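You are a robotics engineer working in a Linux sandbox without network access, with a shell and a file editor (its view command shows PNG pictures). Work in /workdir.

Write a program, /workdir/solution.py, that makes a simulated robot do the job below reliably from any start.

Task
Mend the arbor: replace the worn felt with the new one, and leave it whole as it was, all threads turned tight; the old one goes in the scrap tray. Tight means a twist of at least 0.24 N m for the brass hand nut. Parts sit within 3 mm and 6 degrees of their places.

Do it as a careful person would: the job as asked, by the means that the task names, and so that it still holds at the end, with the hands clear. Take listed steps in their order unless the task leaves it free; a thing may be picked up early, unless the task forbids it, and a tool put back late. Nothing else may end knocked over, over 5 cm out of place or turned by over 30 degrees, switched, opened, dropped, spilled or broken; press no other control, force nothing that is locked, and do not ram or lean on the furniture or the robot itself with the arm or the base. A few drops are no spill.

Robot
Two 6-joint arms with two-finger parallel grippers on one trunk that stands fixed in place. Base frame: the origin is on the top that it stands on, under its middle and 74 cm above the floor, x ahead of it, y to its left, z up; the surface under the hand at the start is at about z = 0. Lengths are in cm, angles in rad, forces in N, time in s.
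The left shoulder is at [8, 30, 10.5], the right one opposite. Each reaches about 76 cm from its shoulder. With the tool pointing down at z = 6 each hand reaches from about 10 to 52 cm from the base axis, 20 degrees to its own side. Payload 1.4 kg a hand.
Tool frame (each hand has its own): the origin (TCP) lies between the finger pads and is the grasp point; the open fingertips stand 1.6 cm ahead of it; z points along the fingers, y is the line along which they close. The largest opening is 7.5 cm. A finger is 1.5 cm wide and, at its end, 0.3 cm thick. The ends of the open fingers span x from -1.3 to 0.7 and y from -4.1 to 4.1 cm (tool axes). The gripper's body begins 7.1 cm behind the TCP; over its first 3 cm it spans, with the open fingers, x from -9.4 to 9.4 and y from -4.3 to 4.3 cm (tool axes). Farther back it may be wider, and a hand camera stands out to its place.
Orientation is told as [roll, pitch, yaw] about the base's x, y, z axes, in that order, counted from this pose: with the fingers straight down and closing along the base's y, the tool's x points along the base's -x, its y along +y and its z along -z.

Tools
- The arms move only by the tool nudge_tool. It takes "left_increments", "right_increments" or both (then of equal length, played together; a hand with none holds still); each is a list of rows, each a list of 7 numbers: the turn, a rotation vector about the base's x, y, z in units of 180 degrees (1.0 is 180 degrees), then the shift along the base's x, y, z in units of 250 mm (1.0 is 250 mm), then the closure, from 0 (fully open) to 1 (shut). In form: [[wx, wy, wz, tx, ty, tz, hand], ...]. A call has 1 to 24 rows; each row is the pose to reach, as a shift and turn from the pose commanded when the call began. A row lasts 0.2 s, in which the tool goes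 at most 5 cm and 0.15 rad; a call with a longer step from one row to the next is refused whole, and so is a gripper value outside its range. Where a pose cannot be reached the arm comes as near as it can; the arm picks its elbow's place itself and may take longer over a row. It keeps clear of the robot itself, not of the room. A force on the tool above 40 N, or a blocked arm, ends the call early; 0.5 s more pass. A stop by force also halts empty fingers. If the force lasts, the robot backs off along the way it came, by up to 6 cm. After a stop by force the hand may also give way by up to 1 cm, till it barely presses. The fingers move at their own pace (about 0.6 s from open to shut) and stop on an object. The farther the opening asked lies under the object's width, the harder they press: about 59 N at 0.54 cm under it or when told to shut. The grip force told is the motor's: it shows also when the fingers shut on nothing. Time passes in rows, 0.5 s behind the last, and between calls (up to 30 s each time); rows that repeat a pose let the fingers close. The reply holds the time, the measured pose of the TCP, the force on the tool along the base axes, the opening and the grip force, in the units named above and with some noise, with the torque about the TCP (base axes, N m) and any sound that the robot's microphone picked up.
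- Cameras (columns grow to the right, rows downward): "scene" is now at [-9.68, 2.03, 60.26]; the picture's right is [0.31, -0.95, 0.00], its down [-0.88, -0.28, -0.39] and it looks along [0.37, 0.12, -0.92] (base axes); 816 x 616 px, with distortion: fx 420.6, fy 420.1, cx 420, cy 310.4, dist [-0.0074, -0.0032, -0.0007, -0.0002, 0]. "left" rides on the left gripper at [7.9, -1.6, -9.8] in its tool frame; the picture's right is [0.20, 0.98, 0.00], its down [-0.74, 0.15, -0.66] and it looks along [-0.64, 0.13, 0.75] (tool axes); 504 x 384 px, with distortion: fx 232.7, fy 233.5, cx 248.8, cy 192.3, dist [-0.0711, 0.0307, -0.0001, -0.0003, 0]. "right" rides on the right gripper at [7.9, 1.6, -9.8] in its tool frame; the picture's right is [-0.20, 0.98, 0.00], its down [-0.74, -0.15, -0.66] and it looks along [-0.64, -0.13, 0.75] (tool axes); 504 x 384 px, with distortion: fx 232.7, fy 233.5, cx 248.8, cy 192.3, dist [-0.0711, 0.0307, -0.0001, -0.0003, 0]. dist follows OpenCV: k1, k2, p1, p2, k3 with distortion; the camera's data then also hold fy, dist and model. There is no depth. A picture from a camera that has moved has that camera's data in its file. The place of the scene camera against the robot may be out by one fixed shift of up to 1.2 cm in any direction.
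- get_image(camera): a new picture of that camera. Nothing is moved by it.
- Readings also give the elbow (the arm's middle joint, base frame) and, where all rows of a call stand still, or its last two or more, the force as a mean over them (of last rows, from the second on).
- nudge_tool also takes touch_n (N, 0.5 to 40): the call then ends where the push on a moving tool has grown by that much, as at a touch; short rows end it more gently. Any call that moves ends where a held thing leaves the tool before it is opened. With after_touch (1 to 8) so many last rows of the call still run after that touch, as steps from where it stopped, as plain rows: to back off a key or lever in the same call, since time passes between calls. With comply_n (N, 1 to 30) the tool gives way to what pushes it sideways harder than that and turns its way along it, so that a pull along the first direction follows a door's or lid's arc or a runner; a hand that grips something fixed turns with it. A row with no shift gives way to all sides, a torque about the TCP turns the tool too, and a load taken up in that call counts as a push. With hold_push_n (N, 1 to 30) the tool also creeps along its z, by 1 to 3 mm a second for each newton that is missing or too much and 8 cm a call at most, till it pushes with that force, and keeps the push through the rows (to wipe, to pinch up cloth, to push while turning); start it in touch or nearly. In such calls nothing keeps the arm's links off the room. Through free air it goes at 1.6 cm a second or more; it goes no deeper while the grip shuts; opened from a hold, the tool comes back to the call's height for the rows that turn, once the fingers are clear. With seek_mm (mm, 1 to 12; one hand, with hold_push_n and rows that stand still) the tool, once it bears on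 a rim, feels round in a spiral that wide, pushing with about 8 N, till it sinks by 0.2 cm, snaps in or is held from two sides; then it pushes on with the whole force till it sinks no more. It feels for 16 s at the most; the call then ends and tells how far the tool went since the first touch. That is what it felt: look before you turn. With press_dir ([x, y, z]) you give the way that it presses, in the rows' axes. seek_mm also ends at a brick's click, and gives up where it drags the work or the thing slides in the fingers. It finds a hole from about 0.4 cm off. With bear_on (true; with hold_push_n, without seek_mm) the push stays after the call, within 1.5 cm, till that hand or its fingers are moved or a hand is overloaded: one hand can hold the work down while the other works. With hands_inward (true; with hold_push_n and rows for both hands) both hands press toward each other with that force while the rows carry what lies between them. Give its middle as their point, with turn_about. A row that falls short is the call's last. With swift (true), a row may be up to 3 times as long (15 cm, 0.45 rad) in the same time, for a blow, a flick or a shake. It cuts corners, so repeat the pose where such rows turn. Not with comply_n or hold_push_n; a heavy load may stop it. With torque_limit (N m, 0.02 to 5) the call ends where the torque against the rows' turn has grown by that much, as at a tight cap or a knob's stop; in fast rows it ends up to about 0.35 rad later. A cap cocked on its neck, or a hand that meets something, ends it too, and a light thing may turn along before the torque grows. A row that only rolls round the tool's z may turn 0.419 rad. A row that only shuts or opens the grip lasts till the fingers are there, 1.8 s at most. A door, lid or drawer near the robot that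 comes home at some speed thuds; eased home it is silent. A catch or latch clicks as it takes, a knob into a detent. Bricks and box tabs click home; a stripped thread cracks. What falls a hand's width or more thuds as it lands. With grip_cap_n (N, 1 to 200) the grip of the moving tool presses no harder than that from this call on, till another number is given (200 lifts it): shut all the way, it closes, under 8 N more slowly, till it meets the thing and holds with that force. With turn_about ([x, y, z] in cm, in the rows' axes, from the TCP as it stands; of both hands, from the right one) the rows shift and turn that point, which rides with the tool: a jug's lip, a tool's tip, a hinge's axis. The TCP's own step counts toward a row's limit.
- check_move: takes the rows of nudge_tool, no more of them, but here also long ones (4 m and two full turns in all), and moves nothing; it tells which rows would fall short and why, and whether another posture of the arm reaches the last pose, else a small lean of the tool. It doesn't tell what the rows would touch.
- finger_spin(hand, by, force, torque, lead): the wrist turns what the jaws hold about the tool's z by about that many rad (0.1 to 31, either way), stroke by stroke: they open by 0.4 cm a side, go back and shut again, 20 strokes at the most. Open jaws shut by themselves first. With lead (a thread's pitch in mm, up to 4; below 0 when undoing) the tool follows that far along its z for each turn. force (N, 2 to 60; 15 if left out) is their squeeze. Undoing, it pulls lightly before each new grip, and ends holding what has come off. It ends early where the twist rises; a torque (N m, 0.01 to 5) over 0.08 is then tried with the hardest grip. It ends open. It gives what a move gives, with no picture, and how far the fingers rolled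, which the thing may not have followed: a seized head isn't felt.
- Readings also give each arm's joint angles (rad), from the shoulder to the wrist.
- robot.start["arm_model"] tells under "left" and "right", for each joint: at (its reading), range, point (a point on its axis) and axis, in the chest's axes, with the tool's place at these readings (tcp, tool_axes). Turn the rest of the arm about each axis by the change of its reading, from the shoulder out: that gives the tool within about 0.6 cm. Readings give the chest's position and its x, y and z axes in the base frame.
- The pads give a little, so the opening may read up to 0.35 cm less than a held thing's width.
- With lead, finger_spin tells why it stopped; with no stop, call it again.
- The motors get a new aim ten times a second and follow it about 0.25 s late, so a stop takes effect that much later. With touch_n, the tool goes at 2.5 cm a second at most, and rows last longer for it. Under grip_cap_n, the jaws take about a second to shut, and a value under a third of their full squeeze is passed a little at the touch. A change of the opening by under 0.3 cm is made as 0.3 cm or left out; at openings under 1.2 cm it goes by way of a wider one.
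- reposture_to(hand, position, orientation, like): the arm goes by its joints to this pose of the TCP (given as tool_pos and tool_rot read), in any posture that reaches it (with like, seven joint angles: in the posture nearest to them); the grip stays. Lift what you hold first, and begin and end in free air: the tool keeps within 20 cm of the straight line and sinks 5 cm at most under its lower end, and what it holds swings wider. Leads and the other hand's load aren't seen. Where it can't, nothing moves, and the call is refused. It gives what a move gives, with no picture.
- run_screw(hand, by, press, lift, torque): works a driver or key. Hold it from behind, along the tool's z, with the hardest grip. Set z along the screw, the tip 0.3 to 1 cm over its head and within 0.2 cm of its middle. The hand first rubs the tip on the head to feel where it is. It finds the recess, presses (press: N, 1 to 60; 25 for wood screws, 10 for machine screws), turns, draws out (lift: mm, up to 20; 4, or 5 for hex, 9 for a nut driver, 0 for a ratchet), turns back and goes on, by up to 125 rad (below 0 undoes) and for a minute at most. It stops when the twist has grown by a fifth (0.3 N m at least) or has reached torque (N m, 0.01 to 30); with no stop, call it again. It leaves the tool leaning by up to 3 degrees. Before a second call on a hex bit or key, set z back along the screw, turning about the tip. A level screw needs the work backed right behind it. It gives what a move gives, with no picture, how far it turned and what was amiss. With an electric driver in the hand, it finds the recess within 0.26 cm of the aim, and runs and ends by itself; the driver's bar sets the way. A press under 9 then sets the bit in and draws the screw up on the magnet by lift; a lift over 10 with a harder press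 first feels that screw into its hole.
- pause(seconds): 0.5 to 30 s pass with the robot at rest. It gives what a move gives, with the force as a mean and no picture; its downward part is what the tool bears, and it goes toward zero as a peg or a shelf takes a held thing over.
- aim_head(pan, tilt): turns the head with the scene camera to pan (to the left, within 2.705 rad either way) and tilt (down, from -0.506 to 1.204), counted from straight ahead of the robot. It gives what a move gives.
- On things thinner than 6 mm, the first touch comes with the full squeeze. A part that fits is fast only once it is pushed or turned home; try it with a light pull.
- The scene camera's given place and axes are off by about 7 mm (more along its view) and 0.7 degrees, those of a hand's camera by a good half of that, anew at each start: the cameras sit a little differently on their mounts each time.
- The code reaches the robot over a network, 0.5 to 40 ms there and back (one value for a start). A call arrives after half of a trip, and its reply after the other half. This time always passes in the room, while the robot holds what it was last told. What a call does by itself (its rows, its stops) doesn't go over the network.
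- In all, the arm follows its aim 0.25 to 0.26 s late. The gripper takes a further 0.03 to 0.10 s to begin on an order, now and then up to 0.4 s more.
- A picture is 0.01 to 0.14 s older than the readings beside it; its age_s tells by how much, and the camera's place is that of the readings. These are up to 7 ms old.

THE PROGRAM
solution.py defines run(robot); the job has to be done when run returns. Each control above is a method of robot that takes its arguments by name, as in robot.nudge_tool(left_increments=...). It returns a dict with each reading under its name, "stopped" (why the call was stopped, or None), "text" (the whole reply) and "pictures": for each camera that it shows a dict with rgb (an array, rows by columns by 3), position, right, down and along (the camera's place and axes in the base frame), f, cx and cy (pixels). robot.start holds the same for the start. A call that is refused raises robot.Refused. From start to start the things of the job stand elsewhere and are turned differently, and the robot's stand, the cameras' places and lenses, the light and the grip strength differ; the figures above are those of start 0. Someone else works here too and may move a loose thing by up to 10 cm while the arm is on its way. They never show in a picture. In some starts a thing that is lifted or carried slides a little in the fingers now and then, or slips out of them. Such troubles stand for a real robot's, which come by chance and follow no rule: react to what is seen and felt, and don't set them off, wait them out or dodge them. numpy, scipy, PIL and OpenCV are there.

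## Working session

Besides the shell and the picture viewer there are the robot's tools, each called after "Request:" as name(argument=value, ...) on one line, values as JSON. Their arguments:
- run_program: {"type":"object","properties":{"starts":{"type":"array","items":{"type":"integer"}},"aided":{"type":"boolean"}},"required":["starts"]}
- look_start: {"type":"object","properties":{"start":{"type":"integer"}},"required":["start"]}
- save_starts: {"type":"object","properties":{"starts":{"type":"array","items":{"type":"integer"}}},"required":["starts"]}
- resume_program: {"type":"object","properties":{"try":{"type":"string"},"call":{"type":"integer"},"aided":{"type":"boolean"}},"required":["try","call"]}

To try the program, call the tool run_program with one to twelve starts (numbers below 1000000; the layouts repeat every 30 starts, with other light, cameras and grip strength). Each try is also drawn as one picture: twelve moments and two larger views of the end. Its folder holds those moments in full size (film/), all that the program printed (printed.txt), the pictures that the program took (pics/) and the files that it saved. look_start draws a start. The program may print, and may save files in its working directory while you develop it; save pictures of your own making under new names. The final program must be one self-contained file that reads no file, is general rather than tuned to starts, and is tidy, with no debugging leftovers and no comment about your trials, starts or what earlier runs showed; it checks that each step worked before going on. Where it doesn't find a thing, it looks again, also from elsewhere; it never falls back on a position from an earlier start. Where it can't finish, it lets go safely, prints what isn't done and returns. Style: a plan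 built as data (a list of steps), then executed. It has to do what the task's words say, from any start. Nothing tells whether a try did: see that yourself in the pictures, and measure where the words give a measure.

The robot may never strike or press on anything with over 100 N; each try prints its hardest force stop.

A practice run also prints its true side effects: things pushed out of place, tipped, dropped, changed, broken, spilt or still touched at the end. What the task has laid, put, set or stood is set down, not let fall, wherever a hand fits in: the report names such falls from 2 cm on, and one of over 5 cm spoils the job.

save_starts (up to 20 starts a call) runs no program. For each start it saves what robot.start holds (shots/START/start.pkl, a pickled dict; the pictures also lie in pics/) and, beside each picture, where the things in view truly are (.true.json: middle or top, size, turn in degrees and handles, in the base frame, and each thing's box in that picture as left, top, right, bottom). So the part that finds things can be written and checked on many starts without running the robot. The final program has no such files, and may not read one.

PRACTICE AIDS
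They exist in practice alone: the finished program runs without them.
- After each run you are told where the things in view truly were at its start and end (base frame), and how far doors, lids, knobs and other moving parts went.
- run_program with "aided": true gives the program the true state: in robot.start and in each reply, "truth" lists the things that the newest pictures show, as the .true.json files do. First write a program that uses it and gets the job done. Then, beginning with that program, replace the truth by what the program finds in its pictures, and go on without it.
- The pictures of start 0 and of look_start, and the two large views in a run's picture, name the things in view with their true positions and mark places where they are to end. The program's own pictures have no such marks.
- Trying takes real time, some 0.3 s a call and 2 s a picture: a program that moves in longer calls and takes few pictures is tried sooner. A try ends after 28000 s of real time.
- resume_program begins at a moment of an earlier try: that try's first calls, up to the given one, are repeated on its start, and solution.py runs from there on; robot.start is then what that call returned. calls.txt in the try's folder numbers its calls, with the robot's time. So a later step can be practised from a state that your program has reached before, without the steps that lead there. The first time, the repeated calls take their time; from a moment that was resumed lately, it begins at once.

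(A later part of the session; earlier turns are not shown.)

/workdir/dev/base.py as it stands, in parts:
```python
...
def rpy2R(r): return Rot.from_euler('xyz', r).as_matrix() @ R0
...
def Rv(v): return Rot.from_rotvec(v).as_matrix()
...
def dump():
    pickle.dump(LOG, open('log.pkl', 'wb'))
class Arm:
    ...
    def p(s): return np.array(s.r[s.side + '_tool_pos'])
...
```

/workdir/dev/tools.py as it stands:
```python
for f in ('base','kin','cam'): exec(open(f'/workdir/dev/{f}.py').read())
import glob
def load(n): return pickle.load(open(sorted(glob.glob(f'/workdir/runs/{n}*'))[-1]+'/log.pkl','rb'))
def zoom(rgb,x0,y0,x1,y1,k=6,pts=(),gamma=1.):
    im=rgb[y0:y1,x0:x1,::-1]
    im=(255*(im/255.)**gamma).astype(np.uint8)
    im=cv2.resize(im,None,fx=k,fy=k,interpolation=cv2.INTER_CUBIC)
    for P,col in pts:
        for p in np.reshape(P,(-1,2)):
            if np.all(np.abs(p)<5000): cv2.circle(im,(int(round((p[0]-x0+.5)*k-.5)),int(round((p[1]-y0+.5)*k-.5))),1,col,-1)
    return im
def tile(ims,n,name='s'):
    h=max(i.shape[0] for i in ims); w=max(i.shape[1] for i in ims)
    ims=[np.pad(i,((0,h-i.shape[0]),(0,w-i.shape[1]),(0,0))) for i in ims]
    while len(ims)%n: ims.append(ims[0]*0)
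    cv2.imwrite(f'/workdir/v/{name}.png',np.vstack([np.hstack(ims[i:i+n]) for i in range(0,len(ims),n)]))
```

View /workdir/v/s.png

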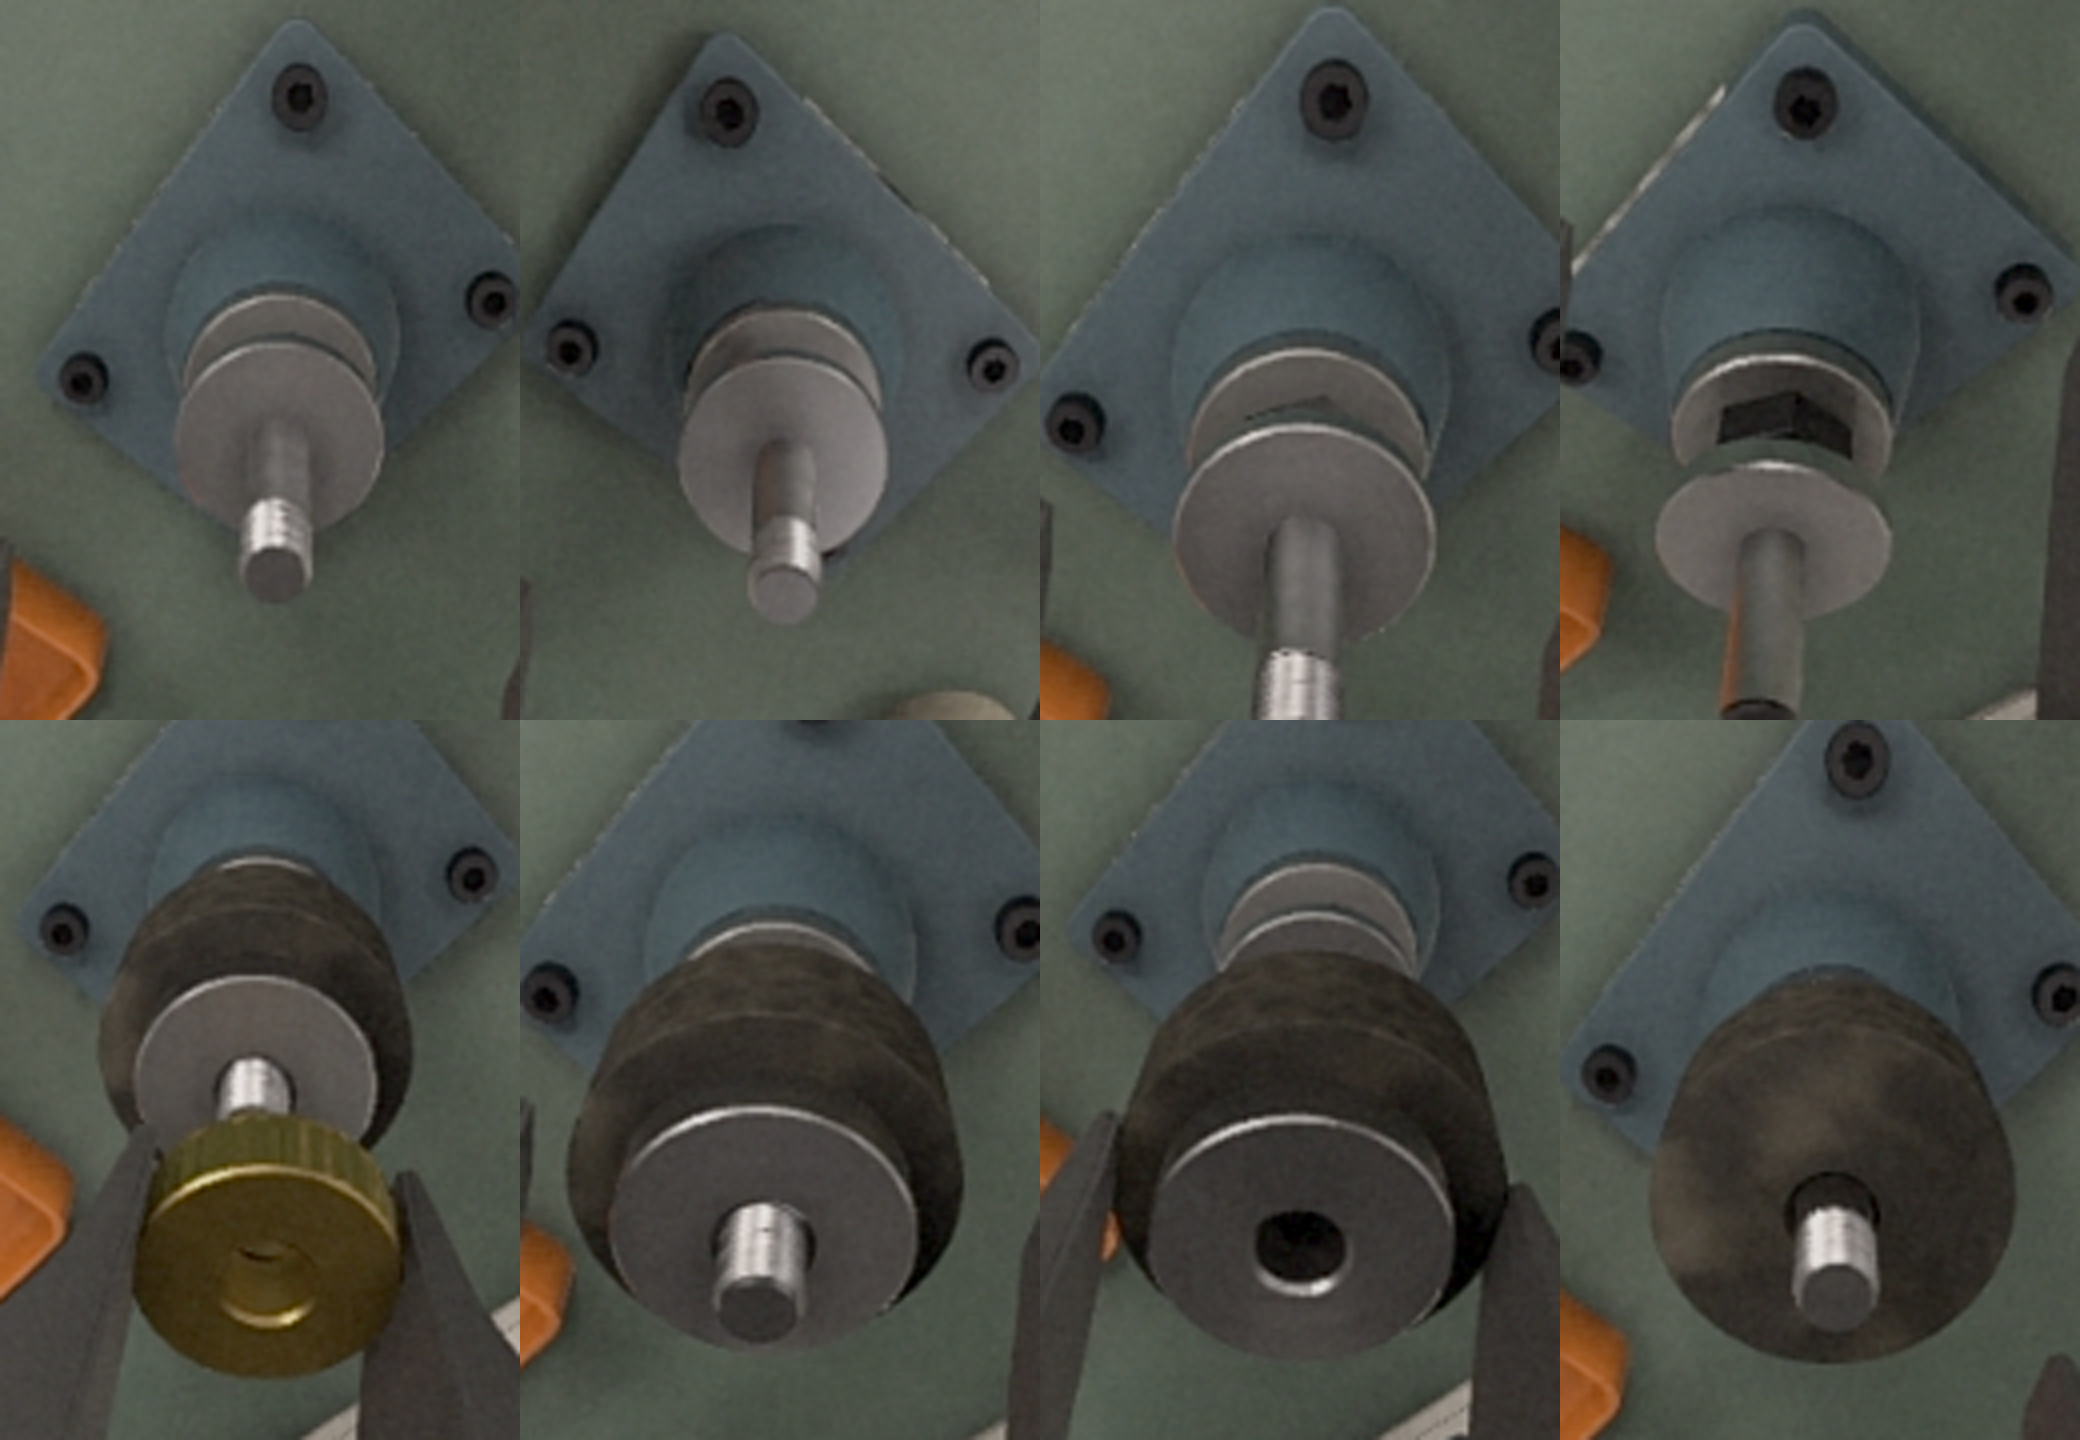

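```bash
cd /workdir; python3 - <<'EOF'
exec(open('dev/tools.py').read())
ims=[]
st=[pickle.load(open(f'shots/{s}/start.pkl','rb')) for s in range(40)]
c=Cam(st[0]['pictures']['left'])
R=rpy2R(st[0]['left_tool_rot']); p=np.array(st[0]['left_tool_pos'])
print((c.o-p)@R); np.set_printoptions(precision=4); print(R.T@c.R)
for s in (1,5,9):
    c=Cam(st[s]['pictures']['left']);R=rpy2R(st[s]['left_tool_rot']); p=np.array(st[s]['left_tool_pos']);print((c.o-p)@R,c.f,c.c,c.k)
c=Cam(st[0]['pictures']['left'])
R=rpy2R(st[0]['left_tool_rot']); p=np.array(st[0]['left_tool_pos'])
pts=[(c.px(np.array([[x,y,z] for x in(-2,-1,0,1) for y in(-3.75,3.75) for z in(-2,-1,0,1,1.6)])@R.T+p),(0,0,255))]
a=zoom(c.rgb,20,130,460,384,k=4,pts=pts,gamma=.6)
tile([a],1)
ims=[zoom(st[s]['pictures']['left']['rgb'],150,125,350,205,k=2,gamma=.7) for s in range(40)]
tile(ims,5,'t')
EOF
```

```text
[ 7.9  -1.55 -9.73]
[[ 0.2029 -0.738  -0.6436]
 [ 0.9792  0.1531  0.1331]
 [ 0.0004 -0.6573  0.7537]]
[ 7.9156 -1.5289 -9.7262] [232.7 233.5] [248.8 192.3] [-0.0711  0.0307 -0.0001 -0.0003  0.    ]
[ 7.8144 -1.7343 -9.7132] [232.7 233.5] [248.8 192.3] [-0.0711  0.0307 -0.0001 -0.0003  0.    ]
[ 7.8765 -1.7092 -9.737 ] [232.7 233.5] [248.8 192.3] [-0.0711  0.0307 -0.0001 -0.0003  0.    ]
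```

View /workdir/v/s.png

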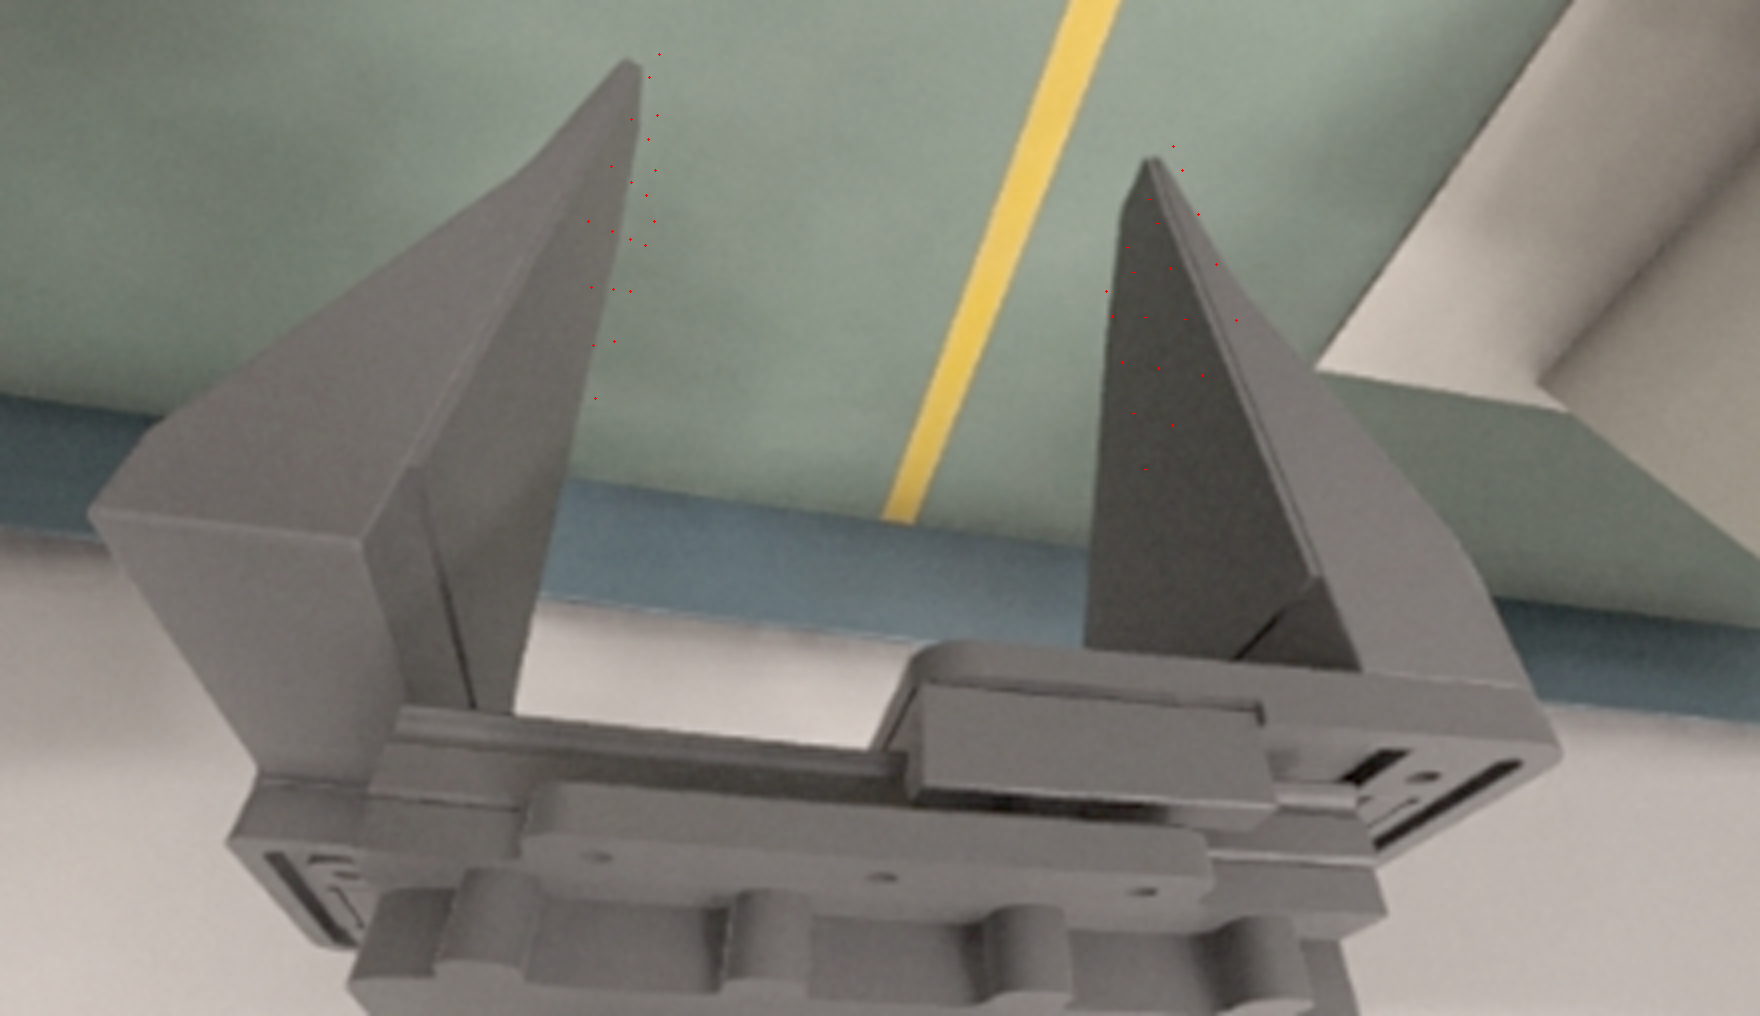

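View /workdir/v/t.png

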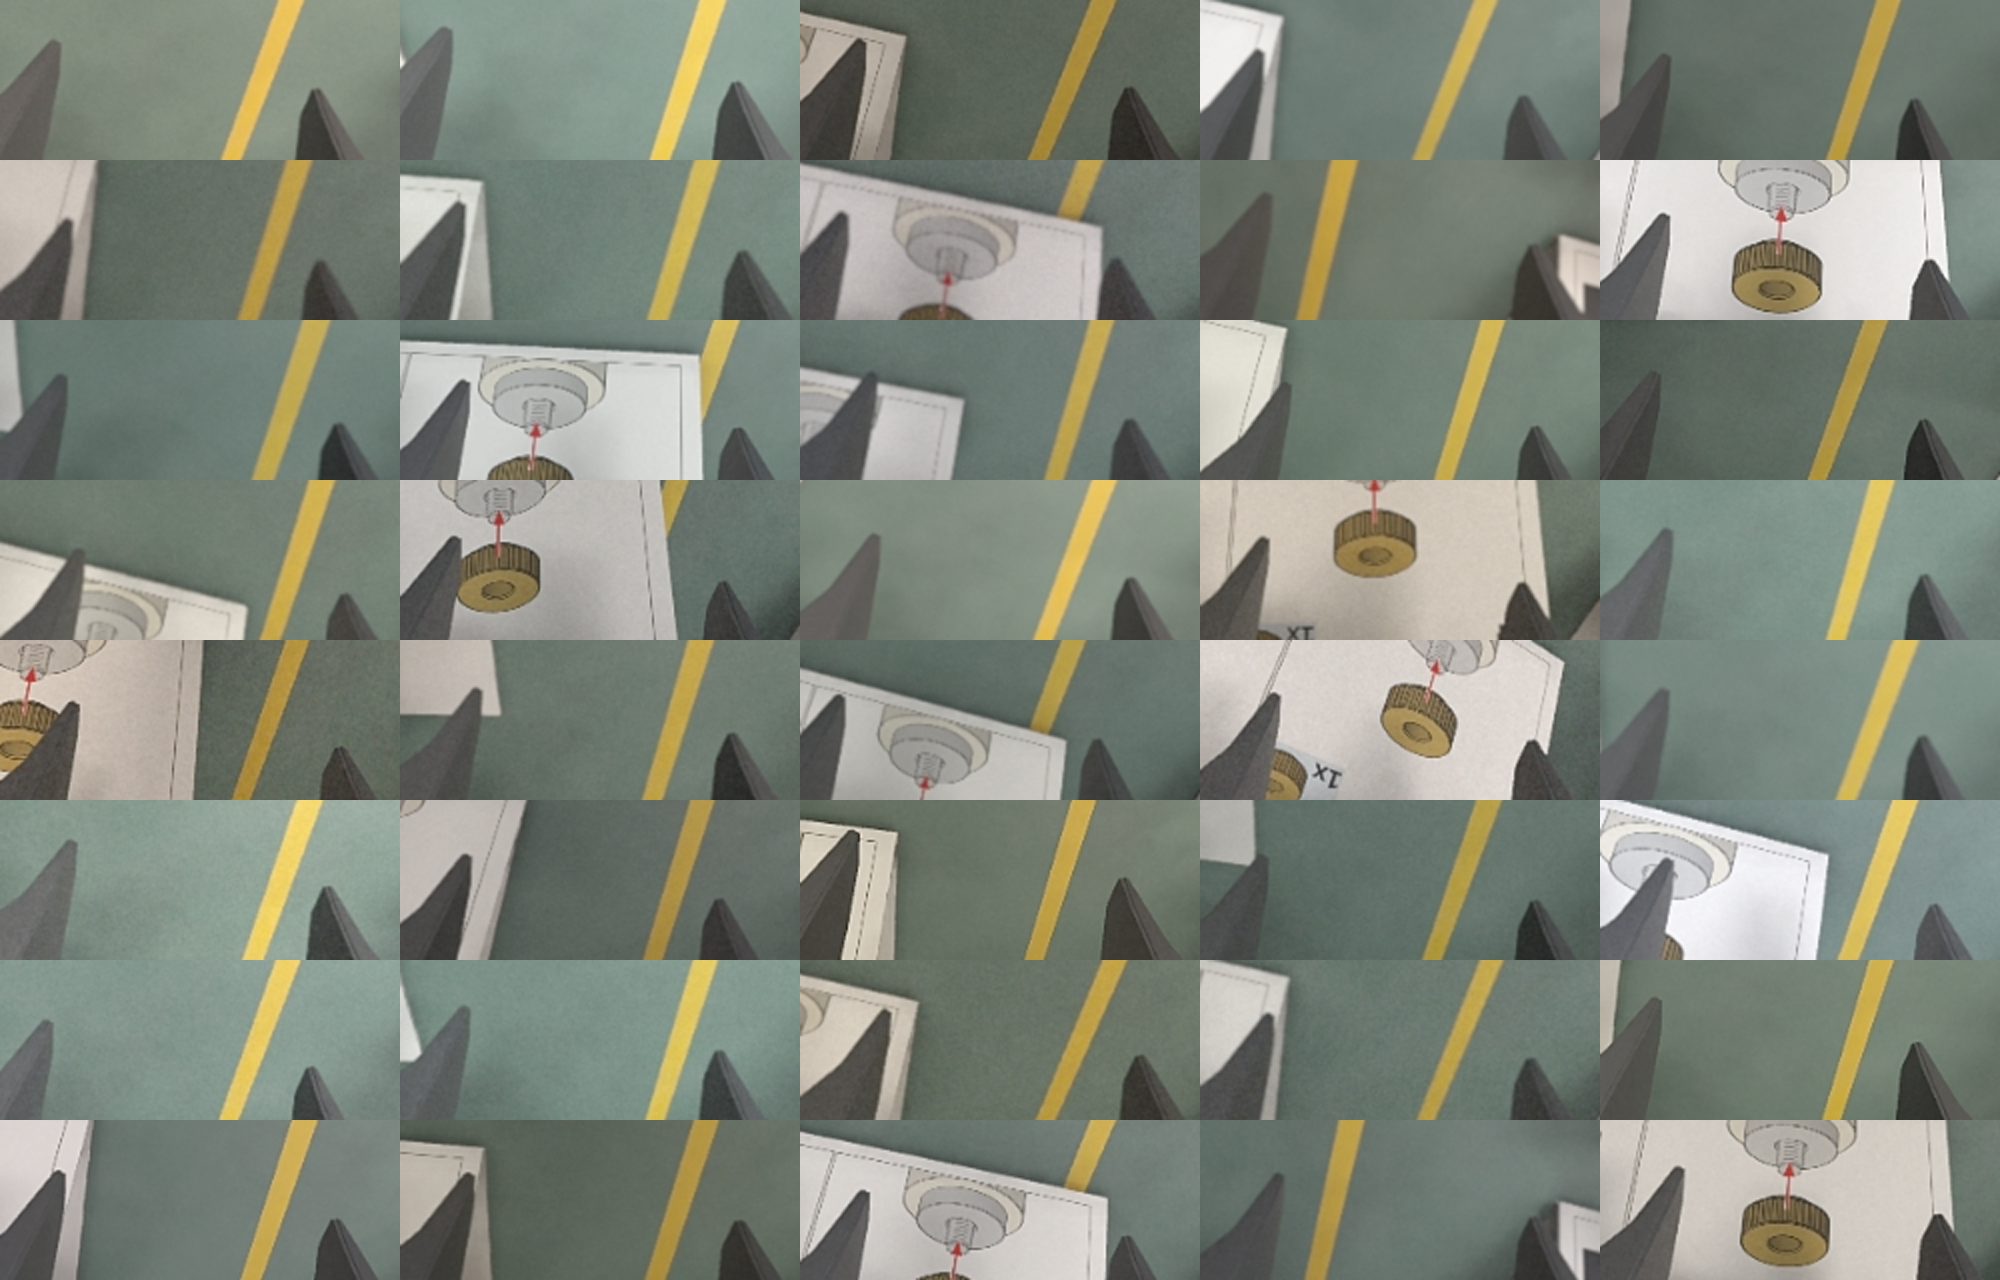

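```bash
cd /workdir; cat > dev/fit.py <<'EOF'
def gradients(rgb):
    log = np.log(cv2.GaussianBlur(rgb.astype(np.float32), (0, 0), .6) + 20)
    r, g, b = log[..., 0], log[..., 1], log[..., 2]
    ch = np.dstack([(r + g + b) / 3, 1.5 * (r - g), 1.5 * (b - (r + g) / 2)])
    return cv2.Sobel(ch, cv2.CV_32F, 1, 0, scale=1 / 8), cv2.Sobel(ch, cv2.CV_32F, 0, 1, scale=1 / 8)

def strength(grad, uv, n):
    """Edge strength across normals n (N,2) at pixels uv (N,K,2)."""
    m = uv.astype(np.float32)
    gx, gy = (cv2.remap(g, m[..., 0], m[..., 1], cv2.INTER_LINEAR) for g in grad)
    across = np.linalg.norm(gx * n[:, None, None, 0] + gy * n[:, None, None, 1], axis=2)
    along = np.linalg.norm(gy * n[:, None, None, 0] - gx * n[:, None, None, 1], axis=2)
    return np.maximum(across - .7 * along, 0)

def match(grad, uv, n, reach):
    s = np.arange(-reach, reach + .01, .5)
    t = np.c_[-n[:, 1], n[:, 0]]
    line = uv[:, None] + s[None, :, None] * n[:, None]
    e = sum(strength(grad, line + k * t[:, None], n) for k in (-1, 0, 1)) / 3
    peak = (e[:, 1:-1] >= e[:, :-2]) & (e[:, 1:-1] > e[:, 2:])
    score = peak * np.sqrt(e[:, 1:-1]) * np.exp(-.5 * (s[1:-1] / (.6 * reach)) ** 2)
    k = score.argmax(1) + 1; i = np.arange(len(uv))
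    a, b, c = e[i, k - 1], e[i, k], e[i, k + 1]
    off = s[k] + .25 * np.clip((a - c) / np.minimum(a - 2 * b + c, -1e-9), -1, 1)
    return off, (score.max(1) > 0) * np.clip((b - .012) / .03, 0, 1)

def normals(cam, P, T):
    uv = cam.px(P); d = cam.px(P + .01 * T) - uv
    d /= np.linalg.norm(d, axis=1)[:, None] + 1e-12
    return uv, np.c_[-d[:, 1], d[:, 0]]

def seg(a, b, n):
    a, b = np.array(a, float), np.array(b, float)
    k = (np.arange(n) + .5) / n
    return a + k[:, None] * (b - a), np.tile((b - a) / np.linalg.norm(b - a), (n, 1))
def circ(x, y, z, r, n):
    a = np.linspace(0, 2 * np.pi, n, endpoint=False); c, s = np.cos(a), np.sin(a)
    return np.c_[x + r * c, y + r * s, z + 0 * a], np.c_[-s, c, 0 * a]
def cat(parts): return np.vstack([p[0] for p in parts]), np.vstack([p[1] for p in parts])
EOF
sed -i "s/('base','kin','cam')/('base','kin','cam','fit')/" dev/tools.py
python3 - <<'EOF'
exec(open('dev/tools.py').read())
st=pickle.load(open(f'shots/0/start.pkl','rb'))
c=Cam(st['pictures']['left']);R=rpy2R(st['left_tool_rot']); p=np.array(st['left_tool_pos'])
c.o=(c.o-p)@R; c.R=R.T@c.R
def bp(u,v,y):
    d=c.ray(np.array([(u+.5)/4-.5+20,(v+.5)/4-.5+130])); return c.o+d*(y-c.o[1])/d[1]
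for uv in ((1150,157),(1122,205),(1085,645),(1310,575),(1360,670)): print(uv,bp(*uv,3.6))
for uv in ((630,58),(641,70),(640,110),(515,712),(415,465),(362,540)): print(uv,bp(*uv,-3.9))
L=load('003')
ims=[]
for t,r in L:
    if t[0]=='g' and r['pictures']: ims.append(zoom(r['pictures']['left']['rgb'],30,130,440,340,k=2,gamma=.6))
tile(ims,2)
L=load('004')
for i in (4,12,19):
    c=Cam(L[i][1]['pictures']['left'])
    if i==19:
        for u,v in ((340,135),(88,437),(546,368),(338,47),(35,420),(605,355)):
            print(c.at(np.array([(u+.5)/4-.5+170,(v+.5)/4-.5+10]),1.3)-[19,7,0])
EOF
```

```text
(1150, 157) [0.57 3.6  1.87]
(1122, 205) [-0.57  3.6   2.1 ]
(1085, 645) [-4.67  3.6  -3.3 ]
(1310, 575) [ 0.99  3.6  -5.32]
(1360, 670) [ 1.22  3.6  -6.33]
(630, 58) [ 1.52 -3.9   0.55]
(641, 70) [ 0.96 -3.9   1.2 ]
(640, 110) [ 0.33 -3.9   1.18]
(515, 712) [-3.75 -3.9  -5.31]
(415, 465) [ 2.02 -3.9  -5.93]
(362, 540) [ 2.27 -3.9  -6.67]
[-3.02  4.13  1.3 ]
[-3.36 -4.76  1.3 ]
[3.81 3.82 1.3 ]
[-4.05  5.22  1.3 ]
[-4.58 -5.24  1.3 ]
[4.6  4.95 1.3 ]
```

View /workdir/v/s.png

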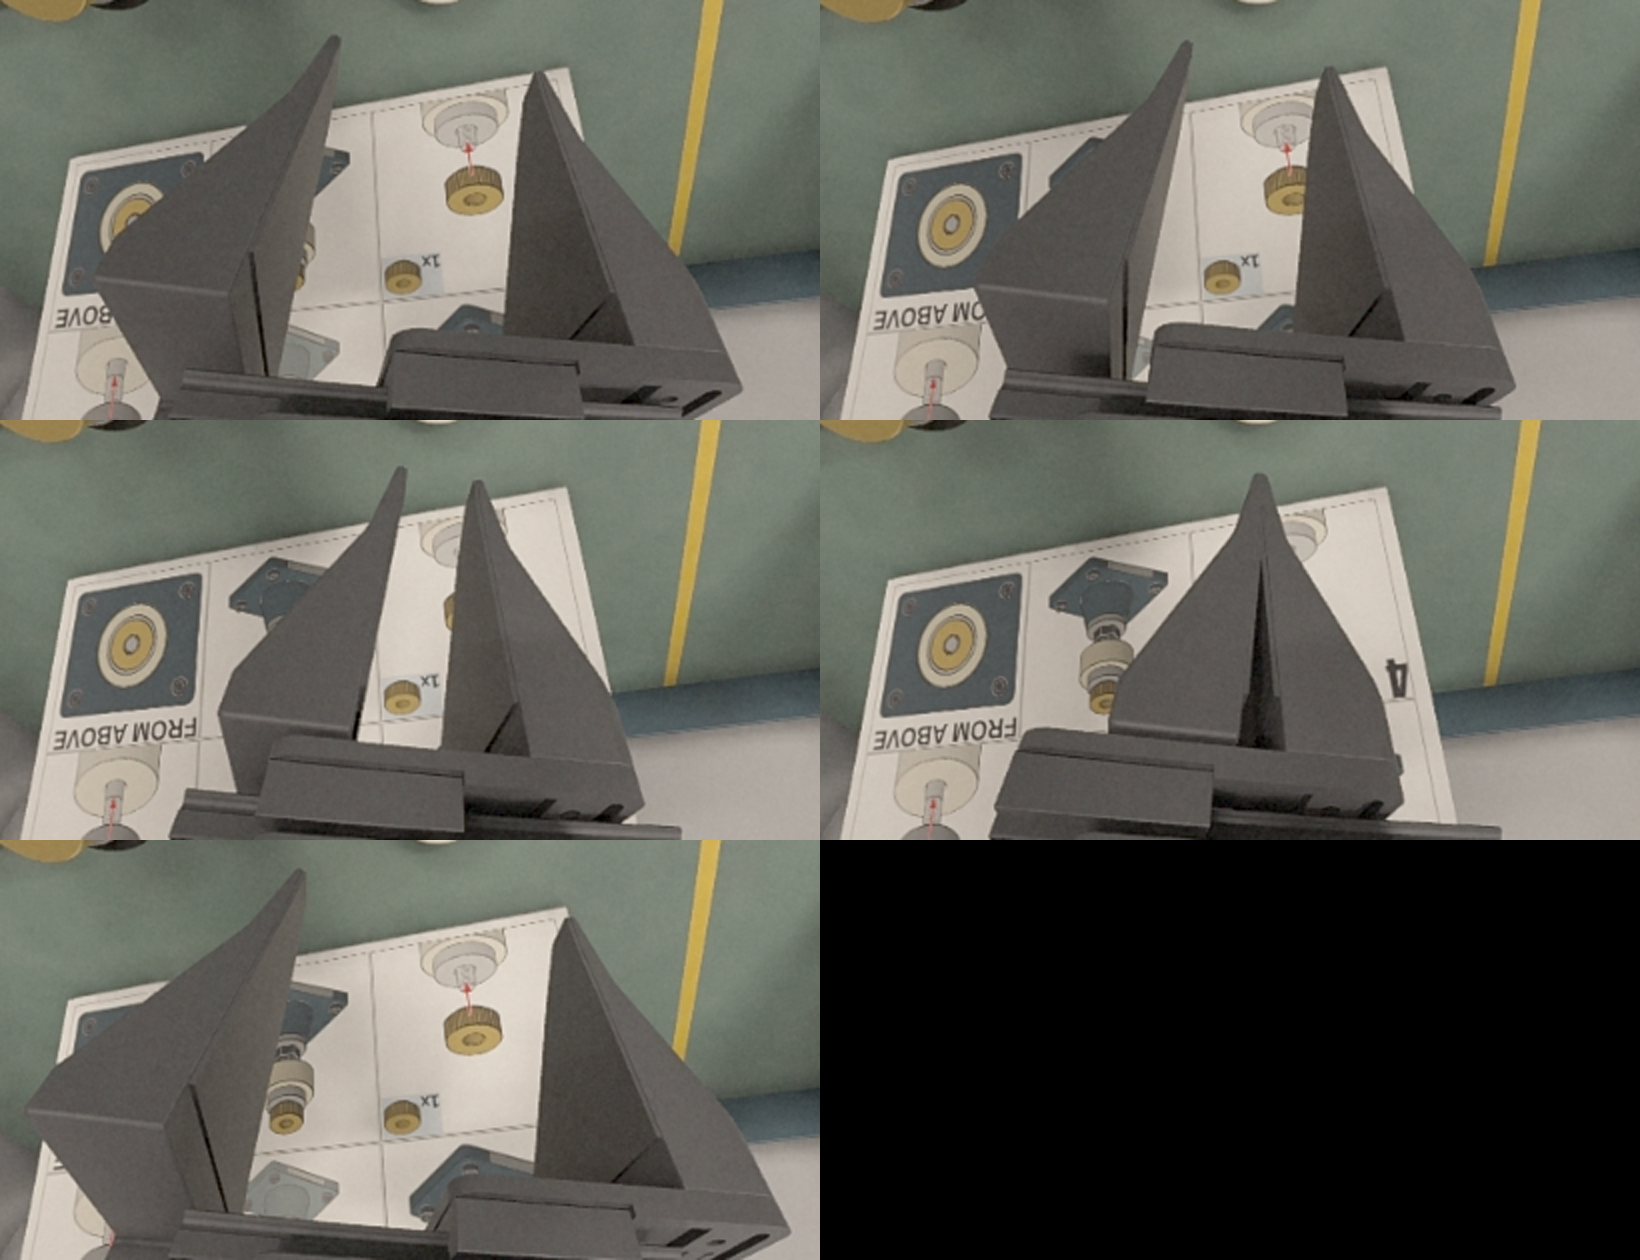

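```bash
cd /workdir; cat > dev/fingerfit.py <<'EOF'
exec(open('dev/tools.py').read())
from scipy.optimize import least_squares
import copy
NOM_O=np.array([7.87,-1.62,-9.75])
def toolcam(pic,r):
    c=Cam(pic);R=rpy2R(r['left_tool_rot']); p=np.array(r['left_tool_pos'])
    c.o=(c.o-p)@R; c.R=R.T@c.R; return c
obs=[]
for s in range(40):
    st=pickle.load(open(f'shots/{s}/start.pkl','rb'))
    obs.append((s,toolcam(st['pictures']['left'],st),st['left_finger_gap']))
L=load('003'); last=None
for t,r in L[1:]:
    if 't' in r: last=r
    elif t[0]=='g' and last['left_finger_gap']>1: obs.append((2,toolcam(r['pictures']['left'],last),last['left_finger_gap']))
O=np.array([o[1].o for o in obs[:40]]); print('given',O.mean(0),O.std(0))
Rm=Rot.from_matrix([o[1].R for o in obs[:40]]); RM=Rm.mean(); print(np.round(RM.as_matrix(),4).tolist(), np.degrees((Rm*RM.inv()).as_rotvec().std(0)))
for o in obs[40:]: o[1].o=obs[2][1].o; o[1].R=obs[2][1].R
G=[gradients(o[1].rgb) for o in obs]
V0=np.array([[-4.0,.15,-3.0],[-.5,0,1.6],[.55,0,1.6],[.6,.28,1.5],[.8,.85,-1.6],[1.1,2.6,-5.3]])
def outline(V,gap):
    parts=[]
    for sg in(-1,1):
        W=(V+[0,gap/2,0])*[1,sg,1]
        parts+=[seg(W[0],W[1],24),seg(W[1],W[2],5),seg(W[2],W[3],2),seg(W[3],W[4],12),seg(W[4],W[5],18)]
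    return cat(parts)
def moved(c,d):
    c=copy.copy(c); c.o=c.o+d[:3]; c.R=Rv(d[3:])@c.R; return c
D=np.zeros((40,6)); V=V0.copy()
sig=np.r_[[.2]*3,[.004]*3]
for i,(s,c,gap) in enumerate(obs[:40]):
    uv,n=normals(c,*outline(V,gap)); sh=np.array([(a,b) for a in range(-12,13) for b in range(-12,13)],float)
    sc=np.minimum(strength(G[i],uv[:,None]+sh[None],n),.06).sum(0); b=sh[sc.argmax()]
    D[s,:3]=-c.R@np.r_[b/233*11,0]
for it,reach in enumerate((5,4,3,3,2,2)):
    M=[]
    for i,(s,c,gap) in enumerate(obs):
        uv,n=normals(moved(c,D[s]),*outline(V,gap)); off,w=match(G[i],uv,n,reach); M.append((uv+off[:,None]*n,n,w*(3 if i>=40 else 1)))
    def res(x):
        V=x[:18].reshape(6,3); D=x[18:].reshape(40,6); out=[(V-V0).ravel()/.5,(D/sig).ravel(), D.mean(0)/sig*10]
        for (s,c,gap),(q,n,w) in zip(obs,M):
            e=((moved(c,D[s]).px(outline(V,gap)[0])-q)*n).sum(1)/.5
            out.append(w*e/np.sqrt(1+np.abs(e)/2))
        return np.concatenate(out)
    x=least_squares(res,np.r_[V.ravel(),D.ravel()],x_scale=np.r_[[.1]*18,np.tile(sig,40)],max_nfev=3).x
    V=x[:18].reshape(6,3); D=x[18:].reshape(40,6); print(reach,res(x)[264:].std(),V.tolist() and V)
print('D std',D.std(0),np.degrees(D.std(0)[3:])); T=O+D[:,:3]; print('true',T.mean(0),T.std(0)); print(D[:8,:3], np.degrees(D[:8,3:]))
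pickle.dump((V,D),open('dev/fingers.pkl','wb'))
tile([zoom(obs[i][1].rgb,100,130,380,300,k=3,gamma=.6,pts=[(moved(obs[i][1],D[obs[i][0]]).px(outline(V,obs[i][2])[0]),(0,0,255))]) for i in (0,5,41,42)],2)
EOF
time python3 dev/fingerfit.py | tail -36
```

```text
 [ 0.55  2.24 -4.59]]
3 0.6944684062142806 [[-4.46  0.18 -2.72]
 [-0.65 -0.03  1.37]
 [ 0.51  0.01  1.58]
 [ 0.52  0.27  1.61]
 [ 0.6   0.75 -1.26]
 [ 0.59  2.4  -5.12]]
2 0.6252022287867576 [[-4.52  0.19 -2.78]
 [-0.67 -0.03  1.36]
 [ 0.5   0.02  1.59]
 [ 0.52  0.28  1.62]
 [ 0.59  0.74 -1.21]
 [ 0.61  2.39 -5.19]]
2 0.6268220857139953 [[-4.48  0.19 -2.74]
 [-0.69 -0.03  1.35]
 [ 0.49  0.01  1.59]
 [ 0.52  0.27  1.62]
 [ 0.59  0.74 -1.2 ]
 [ 0.61  2.45 -5.33]]
D std [0.27 0.28 0.36 0.   0.   0.  ] [0.21 0.21 0.17]
true [ 7.88 -1.61 -9.73] [0.27 0.29 0.35]
[[-0.18  0.25 -0.31]
 [-0.28  0.52 -0.68]
 [-0.33  0.08  0.07]
 [-0.02  0.03  0.09]
 [ 0.08  0.37  0.28]
 [ 0.48  0.06 -0.35]
 [-0.7  -0.01  0.7 ]
 [-0.27  0.58  0.41]] [[ 0.05  0.3  -0.32]
 [-0.27 -0.24  0.02]
 [ 0.27 -0.41  0.4 ]
 [-0.24 -0.01  0.06]
 [ 0.01 -0.08 -0.04]
 [-0.23  0.18  0.21]
 [ 0.15  0.25  0.29]
 [-0.03  0.27  0.15]]
real	0m37.840s
user	0m41.197s
sys	0m0.489s
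```

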